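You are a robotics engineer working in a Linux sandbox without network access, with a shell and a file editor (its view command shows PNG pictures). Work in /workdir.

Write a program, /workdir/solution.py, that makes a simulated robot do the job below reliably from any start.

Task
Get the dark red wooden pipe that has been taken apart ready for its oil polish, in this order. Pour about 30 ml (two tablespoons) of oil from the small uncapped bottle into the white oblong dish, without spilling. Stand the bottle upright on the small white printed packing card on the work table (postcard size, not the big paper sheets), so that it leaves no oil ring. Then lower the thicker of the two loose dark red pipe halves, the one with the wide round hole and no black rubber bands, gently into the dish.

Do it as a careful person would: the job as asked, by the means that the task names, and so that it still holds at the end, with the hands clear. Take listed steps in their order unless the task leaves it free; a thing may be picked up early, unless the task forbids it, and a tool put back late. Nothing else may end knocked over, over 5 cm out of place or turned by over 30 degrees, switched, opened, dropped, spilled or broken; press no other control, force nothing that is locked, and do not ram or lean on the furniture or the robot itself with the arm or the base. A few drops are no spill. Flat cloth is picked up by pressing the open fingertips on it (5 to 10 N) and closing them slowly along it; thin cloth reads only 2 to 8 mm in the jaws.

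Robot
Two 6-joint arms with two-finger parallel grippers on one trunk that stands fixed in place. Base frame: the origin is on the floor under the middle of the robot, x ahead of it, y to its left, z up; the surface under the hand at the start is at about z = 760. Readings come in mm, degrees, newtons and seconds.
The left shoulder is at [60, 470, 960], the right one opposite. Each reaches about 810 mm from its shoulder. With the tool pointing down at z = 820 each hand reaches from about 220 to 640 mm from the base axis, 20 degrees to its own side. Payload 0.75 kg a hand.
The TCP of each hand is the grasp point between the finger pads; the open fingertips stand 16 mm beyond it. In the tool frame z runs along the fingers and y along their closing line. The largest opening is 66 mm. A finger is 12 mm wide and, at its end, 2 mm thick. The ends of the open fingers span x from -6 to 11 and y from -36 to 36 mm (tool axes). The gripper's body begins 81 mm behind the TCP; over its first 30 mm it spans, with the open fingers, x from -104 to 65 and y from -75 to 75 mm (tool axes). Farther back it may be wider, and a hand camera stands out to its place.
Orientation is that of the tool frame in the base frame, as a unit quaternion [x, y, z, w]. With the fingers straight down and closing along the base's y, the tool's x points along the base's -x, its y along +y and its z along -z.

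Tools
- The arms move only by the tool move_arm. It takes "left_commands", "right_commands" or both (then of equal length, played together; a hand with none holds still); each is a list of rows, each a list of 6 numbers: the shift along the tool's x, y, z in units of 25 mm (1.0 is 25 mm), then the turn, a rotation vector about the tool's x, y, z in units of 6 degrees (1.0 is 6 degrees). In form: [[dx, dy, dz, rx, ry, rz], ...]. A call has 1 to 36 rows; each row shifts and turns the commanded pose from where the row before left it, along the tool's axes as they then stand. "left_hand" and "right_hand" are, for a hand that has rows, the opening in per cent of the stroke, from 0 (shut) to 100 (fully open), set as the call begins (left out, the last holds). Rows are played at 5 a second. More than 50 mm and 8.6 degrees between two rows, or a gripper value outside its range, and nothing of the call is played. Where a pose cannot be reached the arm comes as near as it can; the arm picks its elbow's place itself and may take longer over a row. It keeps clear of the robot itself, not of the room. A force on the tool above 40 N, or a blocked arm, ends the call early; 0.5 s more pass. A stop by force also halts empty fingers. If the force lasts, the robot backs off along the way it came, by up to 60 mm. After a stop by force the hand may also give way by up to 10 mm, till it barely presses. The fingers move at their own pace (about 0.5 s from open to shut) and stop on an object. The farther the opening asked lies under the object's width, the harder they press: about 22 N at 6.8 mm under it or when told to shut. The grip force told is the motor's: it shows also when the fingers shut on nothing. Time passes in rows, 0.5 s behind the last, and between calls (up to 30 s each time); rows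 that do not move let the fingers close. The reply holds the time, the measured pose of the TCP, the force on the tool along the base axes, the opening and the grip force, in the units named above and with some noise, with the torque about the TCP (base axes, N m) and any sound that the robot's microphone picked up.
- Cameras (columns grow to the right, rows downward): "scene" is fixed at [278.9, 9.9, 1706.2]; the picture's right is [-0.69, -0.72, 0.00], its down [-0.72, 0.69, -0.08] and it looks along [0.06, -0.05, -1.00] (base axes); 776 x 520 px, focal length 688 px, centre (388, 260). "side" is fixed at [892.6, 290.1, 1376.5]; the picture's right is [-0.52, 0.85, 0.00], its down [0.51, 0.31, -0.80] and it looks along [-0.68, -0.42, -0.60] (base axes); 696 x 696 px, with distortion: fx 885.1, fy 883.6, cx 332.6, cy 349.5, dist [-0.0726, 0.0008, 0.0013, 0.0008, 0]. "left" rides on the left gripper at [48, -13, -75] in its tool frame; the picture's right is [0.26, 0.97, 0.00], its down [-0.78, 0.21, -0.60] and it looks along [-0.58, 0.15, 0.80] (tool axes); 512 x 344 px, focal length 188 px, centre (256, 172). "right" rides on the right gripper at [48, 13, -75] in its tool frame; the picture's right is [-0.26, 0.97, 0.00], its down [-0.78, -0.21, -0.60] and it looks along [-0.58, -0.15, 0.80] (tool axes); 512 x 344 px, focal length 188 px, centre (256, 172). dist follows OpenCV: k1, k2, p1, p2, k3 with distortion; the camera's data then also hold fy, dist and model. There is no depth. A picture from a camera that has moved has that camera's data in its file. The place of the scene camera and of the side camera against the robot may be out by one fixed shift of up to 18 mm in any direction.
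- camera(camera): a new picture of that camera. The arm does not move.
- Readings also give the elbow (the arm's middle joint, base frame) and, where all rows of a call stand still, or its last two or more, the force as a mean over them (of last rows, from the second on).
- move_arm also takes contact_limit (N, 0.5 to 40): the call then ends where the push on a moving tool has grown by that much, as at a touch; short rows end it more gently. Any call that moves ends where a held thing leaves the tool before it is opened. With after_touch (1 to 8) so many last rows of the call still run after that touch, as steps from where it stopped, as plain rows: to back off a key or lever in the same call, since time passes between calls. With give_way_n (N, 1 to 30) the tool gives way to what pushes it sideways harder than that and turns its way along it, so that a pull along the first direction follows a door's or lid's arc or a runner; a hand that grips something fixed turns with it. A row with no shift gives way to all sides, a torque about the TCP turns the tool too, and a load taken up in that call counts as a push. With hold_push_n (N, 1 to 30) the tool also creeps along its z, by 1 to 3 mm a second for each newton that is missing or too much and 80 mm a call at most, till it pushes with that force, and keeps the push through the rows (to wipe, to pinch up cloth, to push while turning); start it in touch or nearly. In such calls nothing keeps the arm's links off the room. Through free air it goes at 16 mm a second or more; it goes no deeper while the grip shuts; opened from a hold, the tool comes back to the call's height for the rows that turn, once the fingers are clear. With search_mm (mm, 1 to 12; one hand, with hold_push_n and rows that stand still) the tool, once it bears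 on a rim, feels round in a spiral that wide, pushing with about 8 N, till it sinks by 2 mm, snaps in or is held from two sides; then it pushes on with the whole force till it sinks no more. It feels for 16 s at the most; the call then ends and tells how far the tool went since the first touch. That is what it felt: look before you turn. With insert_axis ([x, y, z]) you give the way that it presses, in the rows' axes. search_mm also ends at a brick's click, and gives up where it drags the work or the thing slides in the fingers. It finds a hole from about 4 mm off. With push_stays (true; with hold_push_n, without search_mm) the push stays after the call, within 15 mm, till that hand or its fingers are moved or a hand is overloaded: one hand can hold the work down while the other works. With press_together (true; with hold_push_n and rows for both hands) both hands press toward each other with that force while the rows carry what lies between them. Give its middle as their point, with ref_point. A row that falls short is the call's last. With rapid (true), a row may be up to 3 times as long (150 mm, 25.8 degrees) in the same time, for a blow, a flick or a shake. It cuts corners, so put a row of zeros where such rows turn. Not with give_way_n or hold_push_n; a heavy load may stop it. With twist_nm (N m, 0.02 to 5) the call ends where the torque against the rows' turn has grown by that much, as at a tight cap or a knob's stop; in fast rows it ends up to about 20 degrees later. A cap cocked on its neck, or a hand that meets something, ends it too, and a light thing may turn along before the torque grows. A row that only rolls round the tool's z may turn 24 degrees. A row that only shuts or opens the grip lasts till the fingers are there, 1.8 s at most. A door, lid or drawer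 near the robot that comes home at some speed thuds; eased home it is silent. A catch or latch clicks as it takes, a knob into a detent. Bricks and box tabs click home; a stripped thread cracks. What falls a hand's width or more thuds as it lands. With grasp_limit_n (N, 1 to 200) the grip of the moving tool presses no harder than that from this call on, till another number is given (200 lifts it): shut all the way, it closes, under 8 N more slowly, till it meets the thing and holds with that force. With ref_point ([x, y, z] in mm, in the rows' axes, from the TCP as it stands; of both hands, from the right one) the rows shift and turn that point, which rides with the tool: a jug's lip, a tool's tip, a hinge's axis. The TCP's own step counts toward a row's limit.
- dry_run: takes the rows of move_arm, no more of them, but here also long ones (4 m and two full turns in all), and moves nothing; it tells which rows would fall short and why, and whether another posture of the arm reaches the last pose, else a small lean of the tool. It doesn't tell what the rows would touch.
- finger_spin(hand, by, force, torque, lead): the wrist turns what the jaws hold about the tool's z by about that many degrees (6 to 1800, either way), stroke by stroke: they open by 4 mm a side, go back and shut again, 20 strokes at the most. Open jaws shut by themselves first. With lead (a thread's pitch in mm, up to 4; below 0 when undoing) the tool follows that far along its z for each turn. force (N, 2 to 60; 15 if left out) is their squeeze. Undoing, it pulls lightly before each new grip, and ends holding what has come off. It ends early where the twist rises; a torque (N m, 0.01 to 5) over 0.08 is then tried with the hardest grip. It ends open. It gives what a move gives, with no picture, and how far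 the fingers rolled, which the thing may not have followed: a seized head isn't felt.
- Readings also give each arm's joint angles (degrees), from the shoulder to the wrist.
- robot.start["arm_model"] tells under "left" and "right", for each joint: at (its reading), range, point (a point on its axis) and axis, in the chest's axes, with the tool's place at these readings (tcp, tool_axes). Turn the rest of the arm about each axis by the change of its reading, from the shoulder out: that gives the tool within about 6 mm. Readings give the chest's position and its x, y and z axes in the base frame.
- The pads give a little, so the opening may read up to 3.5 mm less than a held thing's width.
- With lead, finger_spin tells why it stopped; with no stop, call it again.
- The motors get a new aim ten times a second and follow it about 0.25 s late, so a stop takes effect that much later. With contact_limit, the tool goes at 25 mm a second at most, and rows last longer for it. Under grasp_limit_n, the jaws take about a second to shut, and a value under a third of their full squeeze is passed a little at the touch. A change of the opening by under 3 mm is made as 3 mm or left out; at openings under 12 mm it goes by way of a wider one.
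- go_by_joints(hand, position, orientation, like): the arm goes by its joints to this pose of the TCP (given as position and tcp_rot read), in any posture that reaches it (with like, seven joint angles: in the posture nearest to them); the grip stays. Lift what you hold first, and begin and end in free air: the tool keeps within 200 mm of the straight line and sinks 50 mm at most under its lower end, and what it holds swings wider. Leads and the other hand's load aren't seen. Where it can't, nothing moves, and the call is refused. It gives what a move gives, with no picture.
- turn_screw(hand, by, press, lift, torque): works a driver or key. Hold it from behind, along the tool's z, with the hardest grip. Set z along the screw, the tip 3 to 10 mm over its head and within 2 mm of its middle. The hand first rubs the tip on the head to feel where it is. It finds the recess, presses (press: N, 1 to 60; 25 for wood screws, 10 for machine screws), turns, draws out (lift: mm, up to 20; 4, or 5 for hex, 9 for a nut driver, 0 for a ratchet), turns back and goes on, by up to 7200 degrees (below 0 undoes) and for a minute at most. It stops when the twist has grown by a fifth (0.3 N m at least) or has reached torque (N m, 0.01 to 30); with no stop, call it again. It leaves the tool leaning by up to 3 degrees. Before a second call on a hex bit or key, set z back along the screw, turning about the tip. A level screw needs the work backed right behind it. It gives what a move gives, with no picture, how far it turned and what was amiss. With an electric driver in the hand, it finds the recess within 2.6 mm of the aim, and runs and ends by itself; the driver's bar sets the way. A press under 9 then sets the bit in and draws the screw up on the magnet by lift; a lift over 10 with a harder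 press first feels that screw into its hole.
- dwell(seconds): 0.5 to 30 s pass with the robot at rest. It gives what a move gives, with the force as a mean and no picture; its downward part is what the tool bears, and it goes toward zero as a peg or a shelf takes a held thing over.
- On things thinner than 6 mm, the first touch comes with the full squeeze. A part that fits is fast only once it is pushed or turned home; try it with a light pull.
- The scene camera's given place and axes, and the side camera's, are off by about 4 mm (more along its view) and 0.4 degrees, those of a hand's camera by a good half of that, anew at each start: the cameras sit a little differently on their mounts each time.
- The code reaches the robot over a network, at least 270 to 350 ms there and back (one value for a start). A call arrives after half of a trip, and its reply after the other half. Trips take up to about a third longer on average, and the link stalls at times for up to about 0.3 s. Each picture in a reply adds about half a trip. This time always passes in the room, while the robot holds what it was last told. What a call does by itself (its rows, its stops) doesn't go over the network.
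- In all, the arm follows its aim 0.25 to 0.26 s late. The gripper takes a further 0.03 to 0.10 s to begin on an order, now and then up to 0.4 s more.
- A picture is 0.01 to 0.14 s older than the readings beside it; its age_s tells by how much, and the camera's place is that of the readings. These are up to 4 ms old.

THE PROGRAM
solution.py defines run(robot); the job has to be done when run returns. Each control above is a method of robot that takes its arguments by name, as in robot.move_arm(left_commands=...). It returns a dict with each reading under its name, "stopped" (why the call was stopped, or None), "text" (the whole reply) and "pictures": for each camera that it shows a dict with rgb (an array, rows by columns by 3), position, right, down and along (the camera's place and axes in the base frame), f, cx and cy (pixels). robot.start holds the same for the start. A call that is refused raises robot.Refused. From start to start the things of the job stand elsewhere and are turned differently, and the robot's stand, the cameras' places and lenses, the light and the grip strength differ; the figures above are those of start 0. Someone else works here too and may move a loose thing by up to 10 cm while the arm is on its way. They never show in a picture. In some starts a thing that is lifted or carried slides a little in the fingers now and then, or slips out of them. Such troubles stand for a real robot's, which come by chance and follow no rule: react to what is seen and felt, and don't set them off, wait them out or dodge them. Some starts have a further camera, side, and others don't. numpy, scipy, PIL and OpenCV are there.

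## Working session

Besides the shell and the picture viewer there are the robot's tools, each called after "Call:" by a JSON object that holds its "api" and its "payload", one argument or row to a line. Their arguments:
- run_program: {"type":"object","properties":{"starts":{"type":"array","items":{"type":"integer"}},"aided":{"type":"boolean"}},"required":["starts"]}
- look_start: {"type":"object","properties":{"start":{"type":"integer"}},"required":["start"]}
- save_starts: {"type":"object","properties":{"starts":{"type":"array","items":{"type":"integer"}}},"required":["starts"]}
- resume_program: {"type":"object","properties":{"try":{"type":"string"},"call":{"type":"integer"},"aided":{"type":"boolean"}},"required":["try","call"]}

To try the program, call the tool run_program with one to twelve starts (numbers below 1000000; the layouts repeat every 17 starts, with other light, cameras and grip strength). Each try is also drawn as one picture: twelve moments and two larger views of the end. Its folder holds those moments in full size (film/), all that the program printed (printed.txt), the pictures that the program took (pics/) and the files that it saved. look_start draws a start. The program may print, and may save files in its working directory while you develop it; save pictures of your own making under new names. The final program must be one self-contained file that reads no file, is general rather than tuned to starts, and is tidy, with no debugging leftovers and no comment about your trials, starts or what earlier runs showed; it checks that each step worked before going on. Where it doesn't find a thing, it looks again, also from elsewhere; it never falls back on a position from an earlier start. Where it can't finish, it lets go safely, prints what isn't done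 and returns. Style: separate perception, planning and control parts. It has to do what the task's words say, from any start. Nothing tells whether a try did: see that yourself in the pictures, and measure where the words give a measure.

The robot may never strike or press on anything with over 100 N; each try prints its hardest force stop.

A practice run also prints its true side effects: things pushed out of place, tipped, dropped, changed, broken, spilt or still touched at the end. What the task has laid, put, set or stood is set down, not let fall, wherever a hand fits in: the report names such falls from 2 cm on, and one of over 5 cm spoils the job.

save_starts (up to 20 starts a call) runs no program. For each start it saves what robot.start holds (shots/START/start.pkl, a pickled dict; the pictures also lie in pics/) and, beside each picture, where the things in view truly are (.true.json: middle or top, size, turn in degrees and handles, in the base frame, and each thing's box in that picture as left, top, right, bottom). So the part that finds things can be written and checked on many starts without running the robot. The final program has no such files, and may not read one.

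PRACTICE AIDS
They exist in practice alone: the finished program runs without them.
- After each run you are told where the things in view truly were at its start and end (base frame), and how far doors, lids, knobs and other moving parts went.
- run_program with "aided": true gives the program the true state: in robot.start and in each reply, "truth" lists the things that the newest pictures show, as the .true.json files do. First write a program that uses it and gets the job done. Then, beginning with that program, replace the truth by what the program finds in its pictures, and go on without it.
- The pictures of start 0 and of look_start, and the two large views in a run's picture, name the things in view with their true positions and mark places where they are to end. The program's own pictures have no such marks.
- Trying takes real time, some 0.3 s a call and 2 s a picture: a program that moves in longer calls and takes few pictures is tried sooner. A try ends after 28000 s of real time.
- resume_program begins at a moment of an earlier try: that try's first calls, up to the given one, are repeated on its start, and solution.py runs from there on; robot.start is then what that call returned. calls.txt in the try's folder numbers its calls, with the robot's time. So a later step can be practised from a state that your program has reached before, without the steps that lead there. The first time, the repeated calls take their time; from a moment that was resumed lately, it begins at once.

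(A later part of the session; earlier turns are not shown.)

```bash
    def __init__(self, camera, data):
        self.camera = camera
        self.told = Pose(np.array(data["position"], float), Rotation.from_matrix(
            np.column_stack([data["right"], data["down"], data["along"]])).as_matrix())
        self.focal = np.array([data["f"], data.get("fy", data["f"])], float)
        self.centre = np.array([data["cx"], data["cy"]], float) - 0.5
        self.distortion = data.get("dist")
        rgb = data["rgb"].astype(np.float32)
        grey = rgb.mean(2)
        pale = grey >= np.percentile(grey, 60)
        cast = np.median((rgb[pale] + 1) / (grey[pale, None] + 1), axis=0)
        red, green, blue = np.moveaxis(np.log(rgb / cast + 12), 2, 0)
        self.shape = grey.shape
        self.channels = {"light": np.log(grey + 12), "red": red, "green": green, "redness": red - green,
                         "yellowness": (red + green) / 2 - blue, "peak": rgb.max(2)}

    def project(self, eye, points):
        local = (np.asarray(points, float) - eye.p) @ eye.R
        x, y = np.moveaxis(local[..., :2] / np.maximum(local[..., 2:], 1e-2), -1, 0)
        if self.distortion is not None:
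            k1, k2, p1, p2, k3 = self.distortion
            rr = np.minimum(x * x + y * y, 3.0)
            gain = 1 + rr * (k1 + rr * (k2 + rr * k3))
            x, y = (x * gain + 2 * p1 * x * y + p2 * (rr + 2 * x * x),
                    y * gain + p1 * (rr + 2 * y * y) + 2 * p2 * x * y)
        return np.stack([x, y], -1) * self.focal + self.centre

    def sample(self, image, pixels):
        """The values of a channel (or any image of this size) at the pixels; NaN outside."""
        image = self.channels[image] if isinstance(image, str) else image
        grid = np.clip(pixels, -1e4, 1e4).reshape(len(pixels), -1, 2).astype(np.float32)
        values = cv2.remap(image, grid, None, cv2.INTER_LINEAR, borderMode=cv2.BORDER_CONSTANT, borderValue=np.nan)
        return values.reshape(pixels.shape[:-1])

    def shadow(self, eye, bodies):
        """The mask of the pixels that these convex bodies cover."""
        mask = np.zeros(self.shape, np.uint8)
        for corners in bodies:
            ahead = corners[(corners - eye.p) @ eye.R[:, 2] > 3]
            if len(ahead) > 2:
                hull = cv2.convexHull(np.clip(self.project(eye, ahead), -5000, 5000).astype(np.int32))
                cv2.fillConvexPoly(mask, hull, 1)
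        return cv2.dilate(mask, np.ones((7, 7), np.uint8)).astype(np.float32)

    def edge_peaks(self, eye, edge, reach):
        """Looks across an edge: each point's normal and pixels per mm, and the peaks' strengths and places."""
        pixels = self.project(eye, edge.points)
        along = unit(self.project(eye, edge.points + edge.along) - pixels)
        normals = along[:, ::-1] * [1, -1]
        across = ((self.project(eye, edge.points + edge.outward) - pixels) * normals).sum(1)
        normals = normals * np.where(across < 0, -1, 1)[:, None]
        scale = self.focal[0] / np.maximum((edge.points - eye.p) @ eye.R[:, 2], 20)
        offsets = np.arange(-2 * reach - 20, 2 * reach + 21) / 2
        grid = (pixels[:, None, None] + offsets[:, None, None] * normals[:, None, None]
                + np.array([-1.0, 0.0, 1.0])[:, None] * along[:, None, None])
        profile = edge.look.sign * self.sample(edge.look.channel, grid).mean(2)
        if edge.look.width:
            smooth = ndimage.gaussian_filter1d(profile, 1.2, axis=1, truncate=2.5)
            width = edge.look.width * (scale if edge.look is RING_LINE else np.abs(across))
            gap = np.clip(np.round(2 * width), 3, 16).astype(int)[:, None]
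            index = np.arange(len(offsets))
            rises = [smooth - np.take_along_axis(smooth, np.clip(index + way * gap, 0, index[-1]), 1) for way in (-1, 1)]
            least = np.minimum(*rises)
            response = 0.7 * least + 0.15 * (rises[0] + rises[1]) * (least > 0)
        else:
            response = -4 * ndimage.gaussian_filter1d(profile, 1.8, axis=1, order=1, truncate=3)
        response = np.nan_to_num(response)
        before, here, after = response[:, 19:-21], response[:, 20:-20], response[:, 21:-19]
        strength = np.clip(1.2 * here / edge.look.full - 0.2, 0, 1) * (here >= before) * (here > after)
        fine = np.clip(0.5 * (before - after) / np.minimum(before - 2 * here + after, -1e-9), -1, 1)
        return normals, scale, strength, offsets[20:-20] + fine / 2


# Finding a thing anywhere on the table. Each finder gives candidates (score, x, y, yaw), the best first.

Sighting = namedtuple("Sighting", "score x y yaw")
PLAN_STEP, PLAN_MIDDLE, PLAN_REACH = 2.0, np.array([450.0, 0.0, 0.0]), 440
PLAN_TICKS = np.arange(-PLAN_REACH, PLAN_REACH + 1, PLAN_STEP)
PLAN = np.stack(np.broadcast_arrays(PLAN_TICKS[None], PLAN_TICKS[:, None], 0.0), -1)
WORK_AREA = (np.abs(PLAN[..., 0]) < 230) & (np.abs(PLAN[..., 1]) < 370)


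def plan_view(picture, eye, channel, z):
    """The table from above, as far as it lies at this height."""
    return picture.sample(channel, picture.project(eye, PLAN + PLAN_MIDDLE + UP * z))


def moved(image, x, y):
    """The image whose value at each place is the given one's at an offset in mm from there."""
    return np.roll(image, (-round(y / PLAN_STEP), -round(x / PLAN_STEP)), (0, 1))


def strip_mean(image, length, width, full):
    values = np.clip(np.nan_to_num(image) / full, -1, 1)
    return cv2.blur(values, (round(length / PLAN_STEP) | 1, round(width / PLAN_STEP) | 1))


def dish_score(light):
    """How well a bright rim shows on all sides of each place."""
    ridges = [np.maximum(np.minimum(light - moved(light, *d), light - moved(light, -d[0], -d[1])), 0)
              for d in ((4, 0), (0, 4))]
    ends = strip_mean(cv2.dilate(np.nan_to_num(ridges[0]), np.ones((1, 3))), 1, 76, RIM_LINE.full)
    sides = strip_mean(cv2.dilate(np.nan_to_num(ridges[1]), np.ones((3, 1))), 92, 1, RIM_LINE.full)
    ends, sides = np.sqrt(np.abs(ends)), np.sqrt(np.abs(sides))
    x, y = DISH_RIM_HALF
    return sum(moved(ends, a * x, 0) + moved(sides, 48, a * (y + 1)) + moved(sides, -48, a * (y + 1)) for a in (-1, 1)) / 6


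def card_score(light):
    """How well four edges of a paler card show round each place, with a line of print along one of them."""
    x, y = CARD_HALF
    ends = strip_mean(moved(light, -2, 0) - moved(light, 2, 0), 1, 68, CARD_STEP.full)
    sides = strip_mean(moved(light, 0, -2) - moved(light, 0, 2), 116, 1, CARD_STEP.full)
    edges = [a * moved(ends, a * x, 0) for a in (-1, 1)] + [a * moved(sides, 0, a * y) for a in (-1, 1)]
    ink = strip_mean(np.maximum(np.minimum(moved(light, 0, 8), moved(light, 0, -8)) - light, 0), 24, 5, 0.15)
    line = np.minimum(ink, np.minimum(moved(ink, 24, 0), moved(ink, -24, 0)))
    first, second = moved(line, 0, 27), moved(line, 0, -27)
    return (np.mean(edges, 0) + np.min(edges, 0) + 2 * np.abs(first - second)) / 4


def find_rectangle(picture, eye, z, score, least):
    light = cv2.GaussianBlur(plan_view(picture, eye, "light", z), (3, 3), 0.5)
    middle, found = (len(light) - 1) / 2, []
    for degrees in np.arange(0, 180, 2.5):
        warp = cv2.getRotationMatrix2D((middle, middle), degrees, 1)
        scores = score(cv2.warpAffine(light, warp, light.shape, borderValue=np.nan))
        scores *= cv2.warpAffine(WORK_AREA.astype(np.uint8), warp, light.shape)
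        best = np.unravel_index(scores.argmax(), scores.shape)
        found.append(Sighting(scores[best], *(yawed(degrees * DEG) @ PLAN[best] + PLAN_MIDDLE)[:2], degrees * DEG))
    return [max(found)] if max(found).score > least else []


def edge_contrast(picture, eye, edge, spots):
    """For the edge laid at each of the spots, how clearly its points show."""
    def at(offset):
        pixels = picture.project(eye, spots[:, None] + edge.points + offset * edge.outward)
        return edge.look.sign * picture.sample(edge.look.channel, pixels)

    contrast = at(0) - np.maximum(at(-3.5), at(3.5)) if edge.look.width else at(-1.8) - at(1.8)
    return np.clip(np.nan_to_num(contrast) / (1.5 * edge.look.full), 0, 1)


def find_by_edges(picture, eye, table, name, likely, yaws, parts, least):
    """Tries the shape's parts at every place whose colour makes it likely."""
    labels, count = ndimage.label(likely & WORK_AREA)
    found = []
    for label in range(1, count + 1):
        spots, tries = PLAN[labels == label][:30000] + PLAN_MIDDLE + UP * table, []
        for yaw in yaws:
            frame, shown = Pose(spots.mean(0), yawed(yaw)), {part: [] for part in parts}
            for edge in SHAPES[name](frame.inverse().apply(eye.p)):
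                if edge.part in parts:
                    turned = edge._replace(points=edge.points @ frame.R.T, outward=edge.outward @ frame.R.T)
                    shown[edge.part].append(edge_contrast(picture, eye, turned, spots))
            if all(shown.values()):
                scores = np.prod([np.hstack(values).mean(1) for values in shown.values()], 0) ** (1 / len(parts))
                tries.append(Sighting(scores.max(), *spots[scores.argmax(), :2], yaw))
        found += [max(tries)] if tries and max(tries).score > least else []
    return sorted(found, reverse=True)


def find(name, picture, eye, table):
    if name == "dish":
        return find_rectangle(picture, eye, table + DISH_RIM_Z, dish_score, 0.75)
    if name == "card":
        return find_rectangle(picture, eye, table + CARD_Z, card_score, 0.45)
    redness, yellowness = (plan_view(picture, eye, channel, table + 28) for channel in ("redness", "yellowness"))
    if name == "bowl":
        wood = ((redness > 0.2) & (redness > 0.6 * yellowness)).astype(np.float32)
        likely = cv2.blur(wood, (13, 13)) > 0.5
        return find_by_edges(picture, eye, table, name, likely, np.arange(36) * 10 * DEG, ("outline", "hole"), 0.5)
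    amber = ((yellowness > 0.45) & (redness < 0.6 * yellowness)).astype(np.float32)
    return find_by_edges(picture, eye, table, name, cv2.blur(amber, (25, 25)) > 0.03, [0.0], ("ring",), 0.5)


def best_shift(strength, slopes, reach):
    """The whitened change of state that puts the most edge points on peaks, by an annealed random search."""
    random = np.random.default_rng(0)
    left, sizes, right = np.linalg.svd(slopes, full_matrices=False)
    spreads = sizes / np.sqrt(len(slopes))
    keep = spreads > 0.1
    if not keep.any():
        return np.zeros(slopes.shape[1])
    basis, spreads = (left * sizes)[:, keep], spreads[keep]
    tolerance = max(2.0, 0.5 * spreads[0])
    tries = np.vstack([0 * spreads, 1.2 * random.standard_normal((6000, keep.sum()))])
    for _ in range(7):
        steps = np.arange(-int(2 * tolerance), int(2 * tolerance) + 1) / (2 * tolerance)
        reward = ndimage.grey_dilation(strength, structure=-steps[None] ** 2, mode="constant")
        reward = np.pad(reward, ((0, 0), (1, 1))).astype(np.float32)
        index = np.clip(np.rint(2 * (tries @ basis.T + reach)).astype(int) + 1, 0, reward.shape[1] - 1)
        scores = reward[np.arange(len(slopes)), index].sum(1) - 0.5 * (tries ** 2).sum(1)
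        best = tries[np.argsort(-scores)[:100]]
        tolerance = max(1.5, 0.65 * tolerance)
        jitter = random.standard_normal((2500, keep.sum())) * np.minimum(0.5, 0.5 * tolerance / spreads)
        tries = np.vstack([best, np.repeat(best, 25, axis=0) + jitter])
    return best[0] @ right[keep]


def verdict(name, hits):
    """True: the thing is where it is thought to be. False: it is not. None: too little of it is in view."""
    shares = {part: np.mean(values) for part, values in hits.items() if len(values) >= 8}
    if name in ("dish", "card"):
        ways = [[shares[part] for part in shares if part % 2 == way] for way in (0, 1)]
        if all(way and max(way) > 0.5 for way in ways):
            return True
        missed = sum(len(hits[part]) for part in shares if shares[part] < 0.3)
        return False if missed >= 22 and any(way and max(way) < 0.3 for way in ways) else None
    if sum(len(hits[part]) for part in shares) < 14:
        return None
    return bool(max(shares.values()) > 0.55)


class World:
    """A Kalman filter over the things' places and the errors of the joints' readings and of the cameras."""

    JOINT_ERRORS = np.array([0.9, 1.4, 2.0, 2.8, 2.8, 2.4]) * DEG
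    JOINT_PLAY = np.array([0.06, 0.1, 0.1, 0.18, 0.18, 0.22]) * DEG
    SLIDE = np.array([6.0, 1.0, 6.0, 2 * DEG, 7 * DEG, 2 * DEG])

    def __init__(self, start, chains):
        self.chains = chains
        spreads = {"table": [2.0], "scene": [10.0] * 3 + [0.4 * DEG] * 3}
        for hand in HANDS:
            spreads[hand] = self.JOINT_ERRORS
            spreads[hand + " mount"] = [2.0, 2.0, 3.5] + [0.25 * DEG] * 3
        for name in SHAPES:
            spreads[name] = [1.0] * 3
            spreads[name + " in hand"] = [1.0] * 6
        ends = np.cumsum([len(s) for s in spreads.values()])
        self.slot = {key: np.arange(end - len(s), end) for (key, s), end in zip(spreads.items(), ends)}
        self.x = np.zeros(ends[-1])
        self.cov = np.diag(np.concatenate(list(spreads.values())) ** 2)
        self.floors = {}           # of each thing that is known to stand somewhere, its height over the table
        self.held = {}             # of each thing in a hand, that hand and the thing's pose in it when taken
        self.reading = start
        self.mounts = {hand: read_pose(start, hand).inverse() @ Picture(hand, start["pictures"][hand]).told
                       for hand in HANDS}
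        for hand in HANDS:
            slopes = self._slopes(lambda x: self.tool(hand, x).p, self.x, [hand])
            self.cov = np.linalg.inv(np.linalg.inv(self.cov) + slopes.T @ slopes / 7.0 ** 2)

    @property
    def table(self):
        return TABLE_Z + self.x[self.slot["table"]][0]

    def knows(self, name):
        return name in self.floors or name in self.held

    def load(self, hand):
        return next((name for name, (holder, _) in self.held.items() if holder == hand), None)

    def opening(self, hand):
        return self.reading[hand + "_grip_width"]

    def joint_errors(self, hand):
        return self.x[self.slot[hand]]

    def joints(self, hand):
        return self.chains[hand].read(self.reading) + self.joint_errors(hand)

    def tool(self, hand, x=None, read=None):
        """Where the tool, or a pose that is read as riding on it, truly is."""
        x, chain = self.x if x is None else x, self.chains[hand]
        q = chain.read(self.reading)
        return chain.pose(q + x[self.slot[hand]]) @ chain.pose(q).inverse() @ (read or read_pose(self.reading, hand))

    def eye(self, picture, x=None):
        """Where the camera truly was."""
        x, camera = self.x if x is None else x, picture.camera
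        if camera not in HANDS:
            return picture.told @ small_move(x[self.slot[camera]])
        return self.tool(camera, x, picture.told) @ small_move(x[self.slot[camera + " mount"]])

    def in_hand(self, name, x=None):
        hand, taken = self.held[name]
        slide = (self.x if x is None else x)[self.slot[name + " in hand"]]
        return small_move(slide) @ taken

    def pose(self, name, x=None):
        x = self.x if x is None else x
        if name in self.held:
            return self.tool(self.held[name][0], x) @ self.in_hand(name, x)
        px, py, yaw = x[self.slot[name]]
        return Pose(np.array([px, py, TABLE_Z + x[self.slot["table"]][0] + self.floors[name]]), yawed(yaw))

    def _reset(self, key, values, spreads):
        slot = self.slot[key]
        self.x[slot] = values
        self.cov[slot, :] = self.cov[:, slot] = 0
        self._loosen(key, spreads)

    def _loosen(self, key, spreads):
        self.cov[self.slot[key], self.slot[key]] += np.square(spreads)

    def forget(self, name):
        self.held.pop(name, None)
        self.floors.pop(name, None)

    def place(self, name, x, y, yaw, floor, spread):
        self.forget(name)
        self.floors[name] = floor
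        self._reset(name, [x, y, yaw], [spread, spread, 6 * DEG])

    def take(self, name, hand):
        taken = self.tool(hand).inverse() @ self.pose(name)
        self.forget(name)
        self.held[name] = (hand, taken)
        self._reset(name + " in hand", 0, [1.5, 2.5, 1.5, DEG, DEG, 2 * DEG])

    def release(self, name, floor):
        pose = self.pose(name)
        self.place(name, *pose.p[:2], bearing(pose.R[:, 0]), floor, 4.0)

    def _slopes(self, function, x, keys):
        value = function(x)
        slopes = np.zeros((len(value), len(x)))
        for i in np.concatenate([self.slot[key] for key in set(keys)]):
            step = np.zeros(len(x))
            step[i] = 1e-4
            slopes[:, i] = (function(x + step) - value) / 1e-4
        return slopes

    def bodies(self, hand, q):
        """The arm at these joints, with its load, as convex bodies."""
        tool = self.chains[hand].pose(q)
        load = [self.in_hand(name).apply(HULLS[name]) for name in [self.load(hand)] if name]
        return [tool.apply(body) for body in fingers(self.opening(hand)) + PALM + load] + self.chains[hand].limbs(q)

    def screens(self, camera, name, x=None):
        """The convex bodies that may hide the named thing from the camera."""
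        bodies = [PLATFORM] if camera not in HANDS else []
        for hand in HANDS:
            own = hand == camera
            tool = self.tool(hand, x)
            bodies += [tool.apply(body) for body in fingers(self.opening(hand)) + ([] if own else PALM)]
            bodies += [] if own else self.chains[hand].limbs(self.joints(hand))
        if name != "bottle":
            bodies += [self.pose(other, x).apply(HULLS[other]) for other in HULLS if other != name and self.knows(other)]
        return bodies

    def _survey(self, picture, names, x, reach, root):
        """The visible edge points of the things at state x, the peaks near them, and their slopes."""
        eye, found = self.eye(picture, x), []
        for name in names:
            pose, hidden = self.pose(name, x), picture.shadow(eye, self.screens(picture.camera, name, x))
            for edge in SHAPES[name](pose.inverse().apply(eye.p)):
                visible = picture.sample(hidden, picture.project(eye, pose.apply(edge.points))) < 0.5
                if visible.any():
                    found.append((name, edge._replace(points=edge.points[visible], along=edge.along[visible],
                                                      outward=edge.outward[visible])))
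        if not found:
            return None

        def pixels_at(state):
            poses, camera = {name: self.pose(name, state) for name in names}, self.eye(picture, state)
            return picture.project(camera, np.vstack([poses[name].apply(edge.points) for name, edge in found])).ravel()

        keys = ["table", picture.camera] + [picture.camera + " mount"] * (picture.camera in HANDS)
        for name in names:
            keys += [name + " in hand", self.held[name][0]] if name in self.held else [name]
        slopes = (self._slopes(pixels_at, x, keys) @ root).reshape(-1, 2, len(x))
        if reach is None:
            reach = int(np.clip(3 * np.percentile(np.linalg.norm(slopes, axis=2), 90), 5, 60))
        peaks = []
        for name, edge in found:
            pose = self.pose(name, x)
            peaks.append(picture.edge_peaks(eye, edge._replace(
                points=pose.apply(edge.points), along=edge.along @ pose.R.T, outward=edge.outward @ pose.R.T), reach))
        normals, scale, strength, places = (np.concatenate(column) for column in zip(*peaks))
        parts = [(name, edge.part) for name, edge in found for _ in edge.points]
        return np.einsum("ij,ijk->ik", normals, slopes), np.maximum(1, 0.7 * scale), strength, places, parts, reach

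    def _fit(self, picture, names, search):
        """The state that fits the picture best, its covariance, and for each thing the edge points it explains."""
        root = np.linalg.cholesky(self.cov)
        z, hits = np.zeros(len(self.x)), {name: {} for name in names}
        for reach in ([None, 6, 4, 3] if search else [5, 4, 3]):
            survey = self._survey(picture, names, self.x + root @ z, reach, root)
            if survey is None:
                return self.x, self.cov, hits
            slopes, noise, strength, places, parts, used = survey
            if reach is None:
                z = best_shift(strength, slopes, used)
                continue
            slopes, places = slopes / noise[:, None], places / noise[:, None]
            rows, change = np.arange(len(slopes)), np.zeros(len(z))
            for _ in range(4):
                misses = places - (slopes @ change)[:, None]
                nearest = (strength / (1 + (misses / (0.3 * reach)) ** 2)).argmax(1)
                miss = misses[rows, nearest]
                weights = strength[rows, nearest] / (1 + (miss / (0.4 * reach)) ** 2) ** 2
                information = slopes.T @ (slopes * weights[:, None]) + np.eye(len(z))
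                change += np.linalg.solve(information, slopes.T @ (weights * miss) - z - change)
            z = z + change
        for (name, part), hit in zip(parts, (strength[rows, nearest] > 0.25) & (np.abs(miss) < 1.3)):
            hits[name].setdefault(part, []).append(hit)
        return self.x + root @ z, root @ np.linalg.inv(information) @ root.T, hits

    def observe(self, picture, names, search=True):
        """Takes in a picture of the named things, and gives the verdict on each."""
        if picture.camera in HANDS and any(name not in self.held for name in names):
            self._loosen(picture.camera, self.JOINT_PLAY)
        verdicts = {}
        while names:
            x, cov, hits = self._fit(picture, names, search)
            verdicts.update({name: verdict(name, hits[name]) for name in names})
            if all(verdicts[name] is not False for name in names):
                if any(verdicts[name] for name in names):
                    self.x, self.cov = x, (cov + cov.T) / 2
                break
            names = [name for name in names if verdicts[name] is not False]
        return verdicts

    def follow(self, picture, name):
        """Looks for a held thing where it was in the hand, then where it may have slid to."""
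        cov = self.cov.copy()
        for slide in (0, 1, 2):
            self._loosen(name + " in hand", slide * self.SLIDE)
            if self.observe(picture, [name])[name]:
                return True
        self.cov = cov
        return False

    def discover(self, picture, name, yaw_near=None):
        """Searches the whole picture for a thing, and places it if its edges fit."""
        for sighting in find(name, picture, self.eye(picture), self.table):
            flip = name == "dish" and yaw_near is not None and np.cos(sighting.yaw - yaw_near) < 0
            self.place(name, sighting.x, sighting.y, sighting.yaw + np.pi * flip, 0.0, 40.0)
            if self.observe(picture, [name], search=False)[name]:
                return True
        self.forget(name)
        return False


class DishFloor:
    """The dish's floor as a grid in the dish's frame: what lies on it, and how far the oil has spread."""

    STEP, PAD = 2.0, 30.0

    def __init__(self, world, picture):
        self.world = world
        xs, ys = (np.arange(-half - self.PAD + 1, half + self.PAD, self.STEP) for half in DISH_FLOOR_HALF)
        self.cells = np.stack(np.broadcast_arrays(xs[None], ys[:, None], DISH_FLOOR_Z), -1)
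        self.floor = (np.abs(self.cells[..., :2]) < DISH_FLOOR_HALF).all(-1)
        pixels = picture.project(world.eye(picture), world.pose("dish").apply(self.cells))
        light, redness, yellowness = (np.nan_to_num(values - np.nanmedian(values[self.floor]), nan=-1) for values in (
            picture.sample(channel, pixels) for channel in ("light", "redness", "yellowness")))
        odd = (np.hypot(redness, yellowness) > 0.16) | (light < -0.6)
        self.taken = ndimage.binary_dilation(ndimage.binary_opening(odd, np.ones((3, 3))))
        self.room = ndimage.distance_transform_edt(self.floor & ~self.taken) * self.STEP
        self.dry = {}

    def lookup(self, grid, points):
        index = np.rint((points[..., :2] - self.cells[0, 0, :2]) / self.STEP).astype(int)
        return grid[np.clip(index[..., 1], 0, grid.shape[0] - 1), np.clip(index[..., 0], 0, grid.shape[1] - 1)]

    def in_view(self, picture, eye, screens):
        """The cells of the bare floor that the eye sees past the screens, the rim and the things in the dish."""
        dish = self.world.pose("dish")
        rays = dish.inverse().apply(eye.p) - self.cells
        rays /= rays[..., 2:]
        seen = self.floor & (np.abs(self.cells + (DISH_RIM_Z - DISH_FLOOR_Z) * rays)[..., :2] < DISH_RIM_HALF).all(-1)
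        for height in (0, 7, 14, 21):
            seen &= ~self.lookup(self.taken, self.cells + height * rays)
        return seen & (picture.sample(picture.shadow(eye, screens), picture.project(eye, dish.apply(self.cells))) < 0.5)

    def tints(self, picture):
        """How yellow each cell is; NaN where it is hidden, very dark or in a glare."""
        eye = self.world.eye(picture)
        seen = self.in_view(picture, eye, self.world.screens(picture.camera, "dish"))
        pixels = picture.project(eye, self.world.pose("dish").apply(self.cells))
        light, tint = picture.sample("light", pixels), picture.sample("yellowness", pixels)
        if seen.any():
            seen &= (light > np.percentile(light[seen], 80) - 0.6) & (picture.sample("peak", pixels) < 250)
        return np.where(seen, tint, np.nan)

    def note_dry(self, picture):
        tints = self.tints(picture)
        if np.isfinite(tints).sum() > 200:
            self.dry[picture.camera] = np.nanmedian(tints)

    def oil(self, pictures, source):
        """The least and the most ml that the pictures allow, for a round puddle about the source."""
        votes = np.zeros(self.floor.shape)
        for picture in pictures:
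            tints = self.tints(picture) - self.dry.get(picture.camera, np.nan)
            votes += np.nan_to_num(np.clip((tints - 0.1) / 0.06, -1, 1))
        order = np.argsort(np.linalg.norm(self.cells[self.floor][:, :2] - source[:2], axis=1))
        fit = np.concatenate([[0], np.cumsum(votes[self.floor][order])])
        counts = np.flatnonzero(fit > fit.max() - 4)
        return counts[[0, -1]] * self.STEP ** 2 * PUDDLE_DEPTH / 1000
E
cat > dev/lib.py <<'E'
import sys,pickle,time,json,glob,os
sys.path.insert(0,'/workdir/dev')
exec(compile(''.join(open(f).read() for f in sorted(glob.glob('/workdir/src/[a-d]_*.py'))),'/workdir/dev/_all.py','exec'))
open('/workdir/dev/_all.py','w').write(''.join(open(f).read() for f in sorted(glob.glob('/workdir/src/[a-d]_*.py'))))
from mont import mont
np.set_printoptions(precision=1,suppress=True,linewidth=170)
NAMES={'dish':'oblong dish','card':'packing card','bowl':'padauk pipe bowl','bottle':'bottle of mineral oil'}
def shot(s):
    d=pickle.load(open(f'/workdir/shots/{s}/start.pkl','rb')); T={}
    for c in d['pictures']:
        for t in json.load(open(f'/workdir/shots/{s}/pics/000_{c}.true.json'))['things']: T.setdefault(t['name'],t)
    return d,{n:T.get(k) for n,k in NAMES.items()}
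E
cat > dev/t7.py <<'E'
from lib import *
import lib
fr,fe=lib.find_rectangle,lib.find_by_edges
lib.find_rectangle=lambda *a:fr(*a[:-1],0); lib.find_by_edges=lambda *a:fe(*a[:-1],0.2)
for s in range(17):
    d,T=shot(s)
    for cam in sys.argv[1:]:
        if cam not in d['pictures']: continue
        p=Picture(cam,d['pictures'][cam]); out=f'{s:2} {cam}'; t0=time.time()
        for n in NAMES:
            r=find(n,p,p.told,760.); out+=f' | {n}'
            for c in r[:2]:
                e=np.hypot(c.x-T[n]['centre'][0],c.y-T[n]['centre'][1]); per=360 if n=='bowl' else 180
                out+=f' {c.score:.2f}'+(f'(ok {((c.yaw/DEG-T[n]["yaw"]+per/2)%per-per/2)*(n!="bottle"):.0f})' if e<32 else f'(X {c.x:.0f},{c.y:.0f})')
            if n in('dish','card'):
                q=Picture(cam,d['pictures'][cam]); h=DISH_HALF if n=='dish' else CARD_HALF
                m=q.shadow(q.told,[Pose(np.array(T[n]['centre']),yawed(T[n]['yaw']*DEG)).apply(block((-h[0]-20,h[0]+20),(-h[1]-20,h[1]+20),(0,1)))])
                q.channels['light'][m>0]=np.nan; out+=f' other {find(n,q,q.told,760.)[0].score:.2f}'
        print(out,f'{time.time()-t0:.0f}s')
E
cd dev; python3 t7.py scene
```

```text
 0 scene | dish 0.92(ok 0) other 0.68 | card 0.83(ok -0) other 0.61 | bowl 1.00(ok 0) 0.48(X 678,186) | bottle 0.55(ok -0) 4s
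 1 scene | dish 0.84(ok 0) other 0.68 | card 0.95(ok 0) other 0.54 | bowl 1.00(ok 0) 0.43(X 432,84) | bottle 0.98(ok 0) 0.26(X 656,-242) 4s
 2 scene | dish 0.94(ok 0) other 0.62 | card 0.94(ok 2) other 0.59 | bowl 0.97(ok -1) 0.44(X 452,80) | bottle 0.95(ok 0) 4s
 3 scene | dish 0.94(ok 0) other 0.74 | card 0.96(ok 2) other 0.56 | bowl 0.95(ok 0) 0.44(X 518,10) | bottle 0.98(ok -0) 4s
 4 scene | dish 0.83(ok 0) other 0.71 | card 0.62(X 306,122) other 0.62 | bowl 1.00(ok 0) 0.52(X 412,22) | bottle 1.00(ok -0) 5s
 5 scene | dish 0.93(ok 0) other 0.62 | card 0.92(ok 0) other 0.62 | bowl 0.98(ok 0) 0.51(X 450,26) | bottle 0.98(ok -0) 0.34(X 632,-290) 4s
 6 scene | dish 0.91(ok 0) other 0.57 | card 1.00(ok 0) other 0.56 | bowl 0.53(ok 0) 0.46(X 418,42) | bottle 0.99(ok -0) 0.35(X 624,-286) 4s
 7 scene | dish 0.96(ok 0) other 0.75 | card 0.95(ok 2) other 0.49 | bowl 0.96(ok 2) 0.48(X 512,30) | bottle 0.92(ok 0) 4s
 8 scene | dish 0.97(ok 0) other 0.69 | card 0.92(ok -2) other 0.61 | bowl 1.00(ok 0) 0.45(X 392,80) | bottle 0.81(ok -0) 4s
 9 scene | dish 0.88(ok 0) other 0.63 | card 0.78(ok 0) other 0.68 | bowl 0.96(ok 0) 0.52(X 386,80) | bottle 0.81(ok 0) 5s
10 scene | dish 0.96(ok 0) other 0.69 | card 0.97(ok 2) other 0.57 | bowl 0.99(ok 0) 0.50(X 420,138) | bottle 0.96(ok 0) 4s
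11 scene | dish 0.87(ok 2) other 0.59 | card 0.87(ok 0) other 0.58 | bowl 0.98(ok 0) 0.47(X 382,120) | bottle 0.85(ok -0) 4s
12 scene | dish 0.86(ok 0) other 0.63 | card 0.97(ok 0) other 0.50 | bowl 1.00(ok 0) 0.49(X 410,20) | bottle 0.96(ok -0) 4s
13 scene | dish 0.96(ok 0) other 0.62 | card 0.91(ok 0) other 0.60 | bowl 0.98(ok -1) 0.42(X 452,-10) | bottle 0.78(ok 0) 4s
14 scene | dish 0.82(ok 2) other 0.62 | card 0.61(X 444,41) other 0.61 | bowl 0.92(ok 0) 0.46(X 394,118) | bottle 0.52(ok 0) 0.40(X 660,-250) 4s
15 scene | dish 0.85(ok -3) other 0.62 | card 0.97(ok 0) other 0.57 | bowl 0.97(ok 2) 0.46(X 450,68) | bottle 0.97(ok -0) 0.31(X 656,-244) 4s
16 scene | dish 0.75(ok 0) other 0.60 | card 0.66(X 360,76) other 0.66 | bowl 0.94(ok 2) 0.46(X 468,72) | bottle 0.95(ok -0) 4s
```

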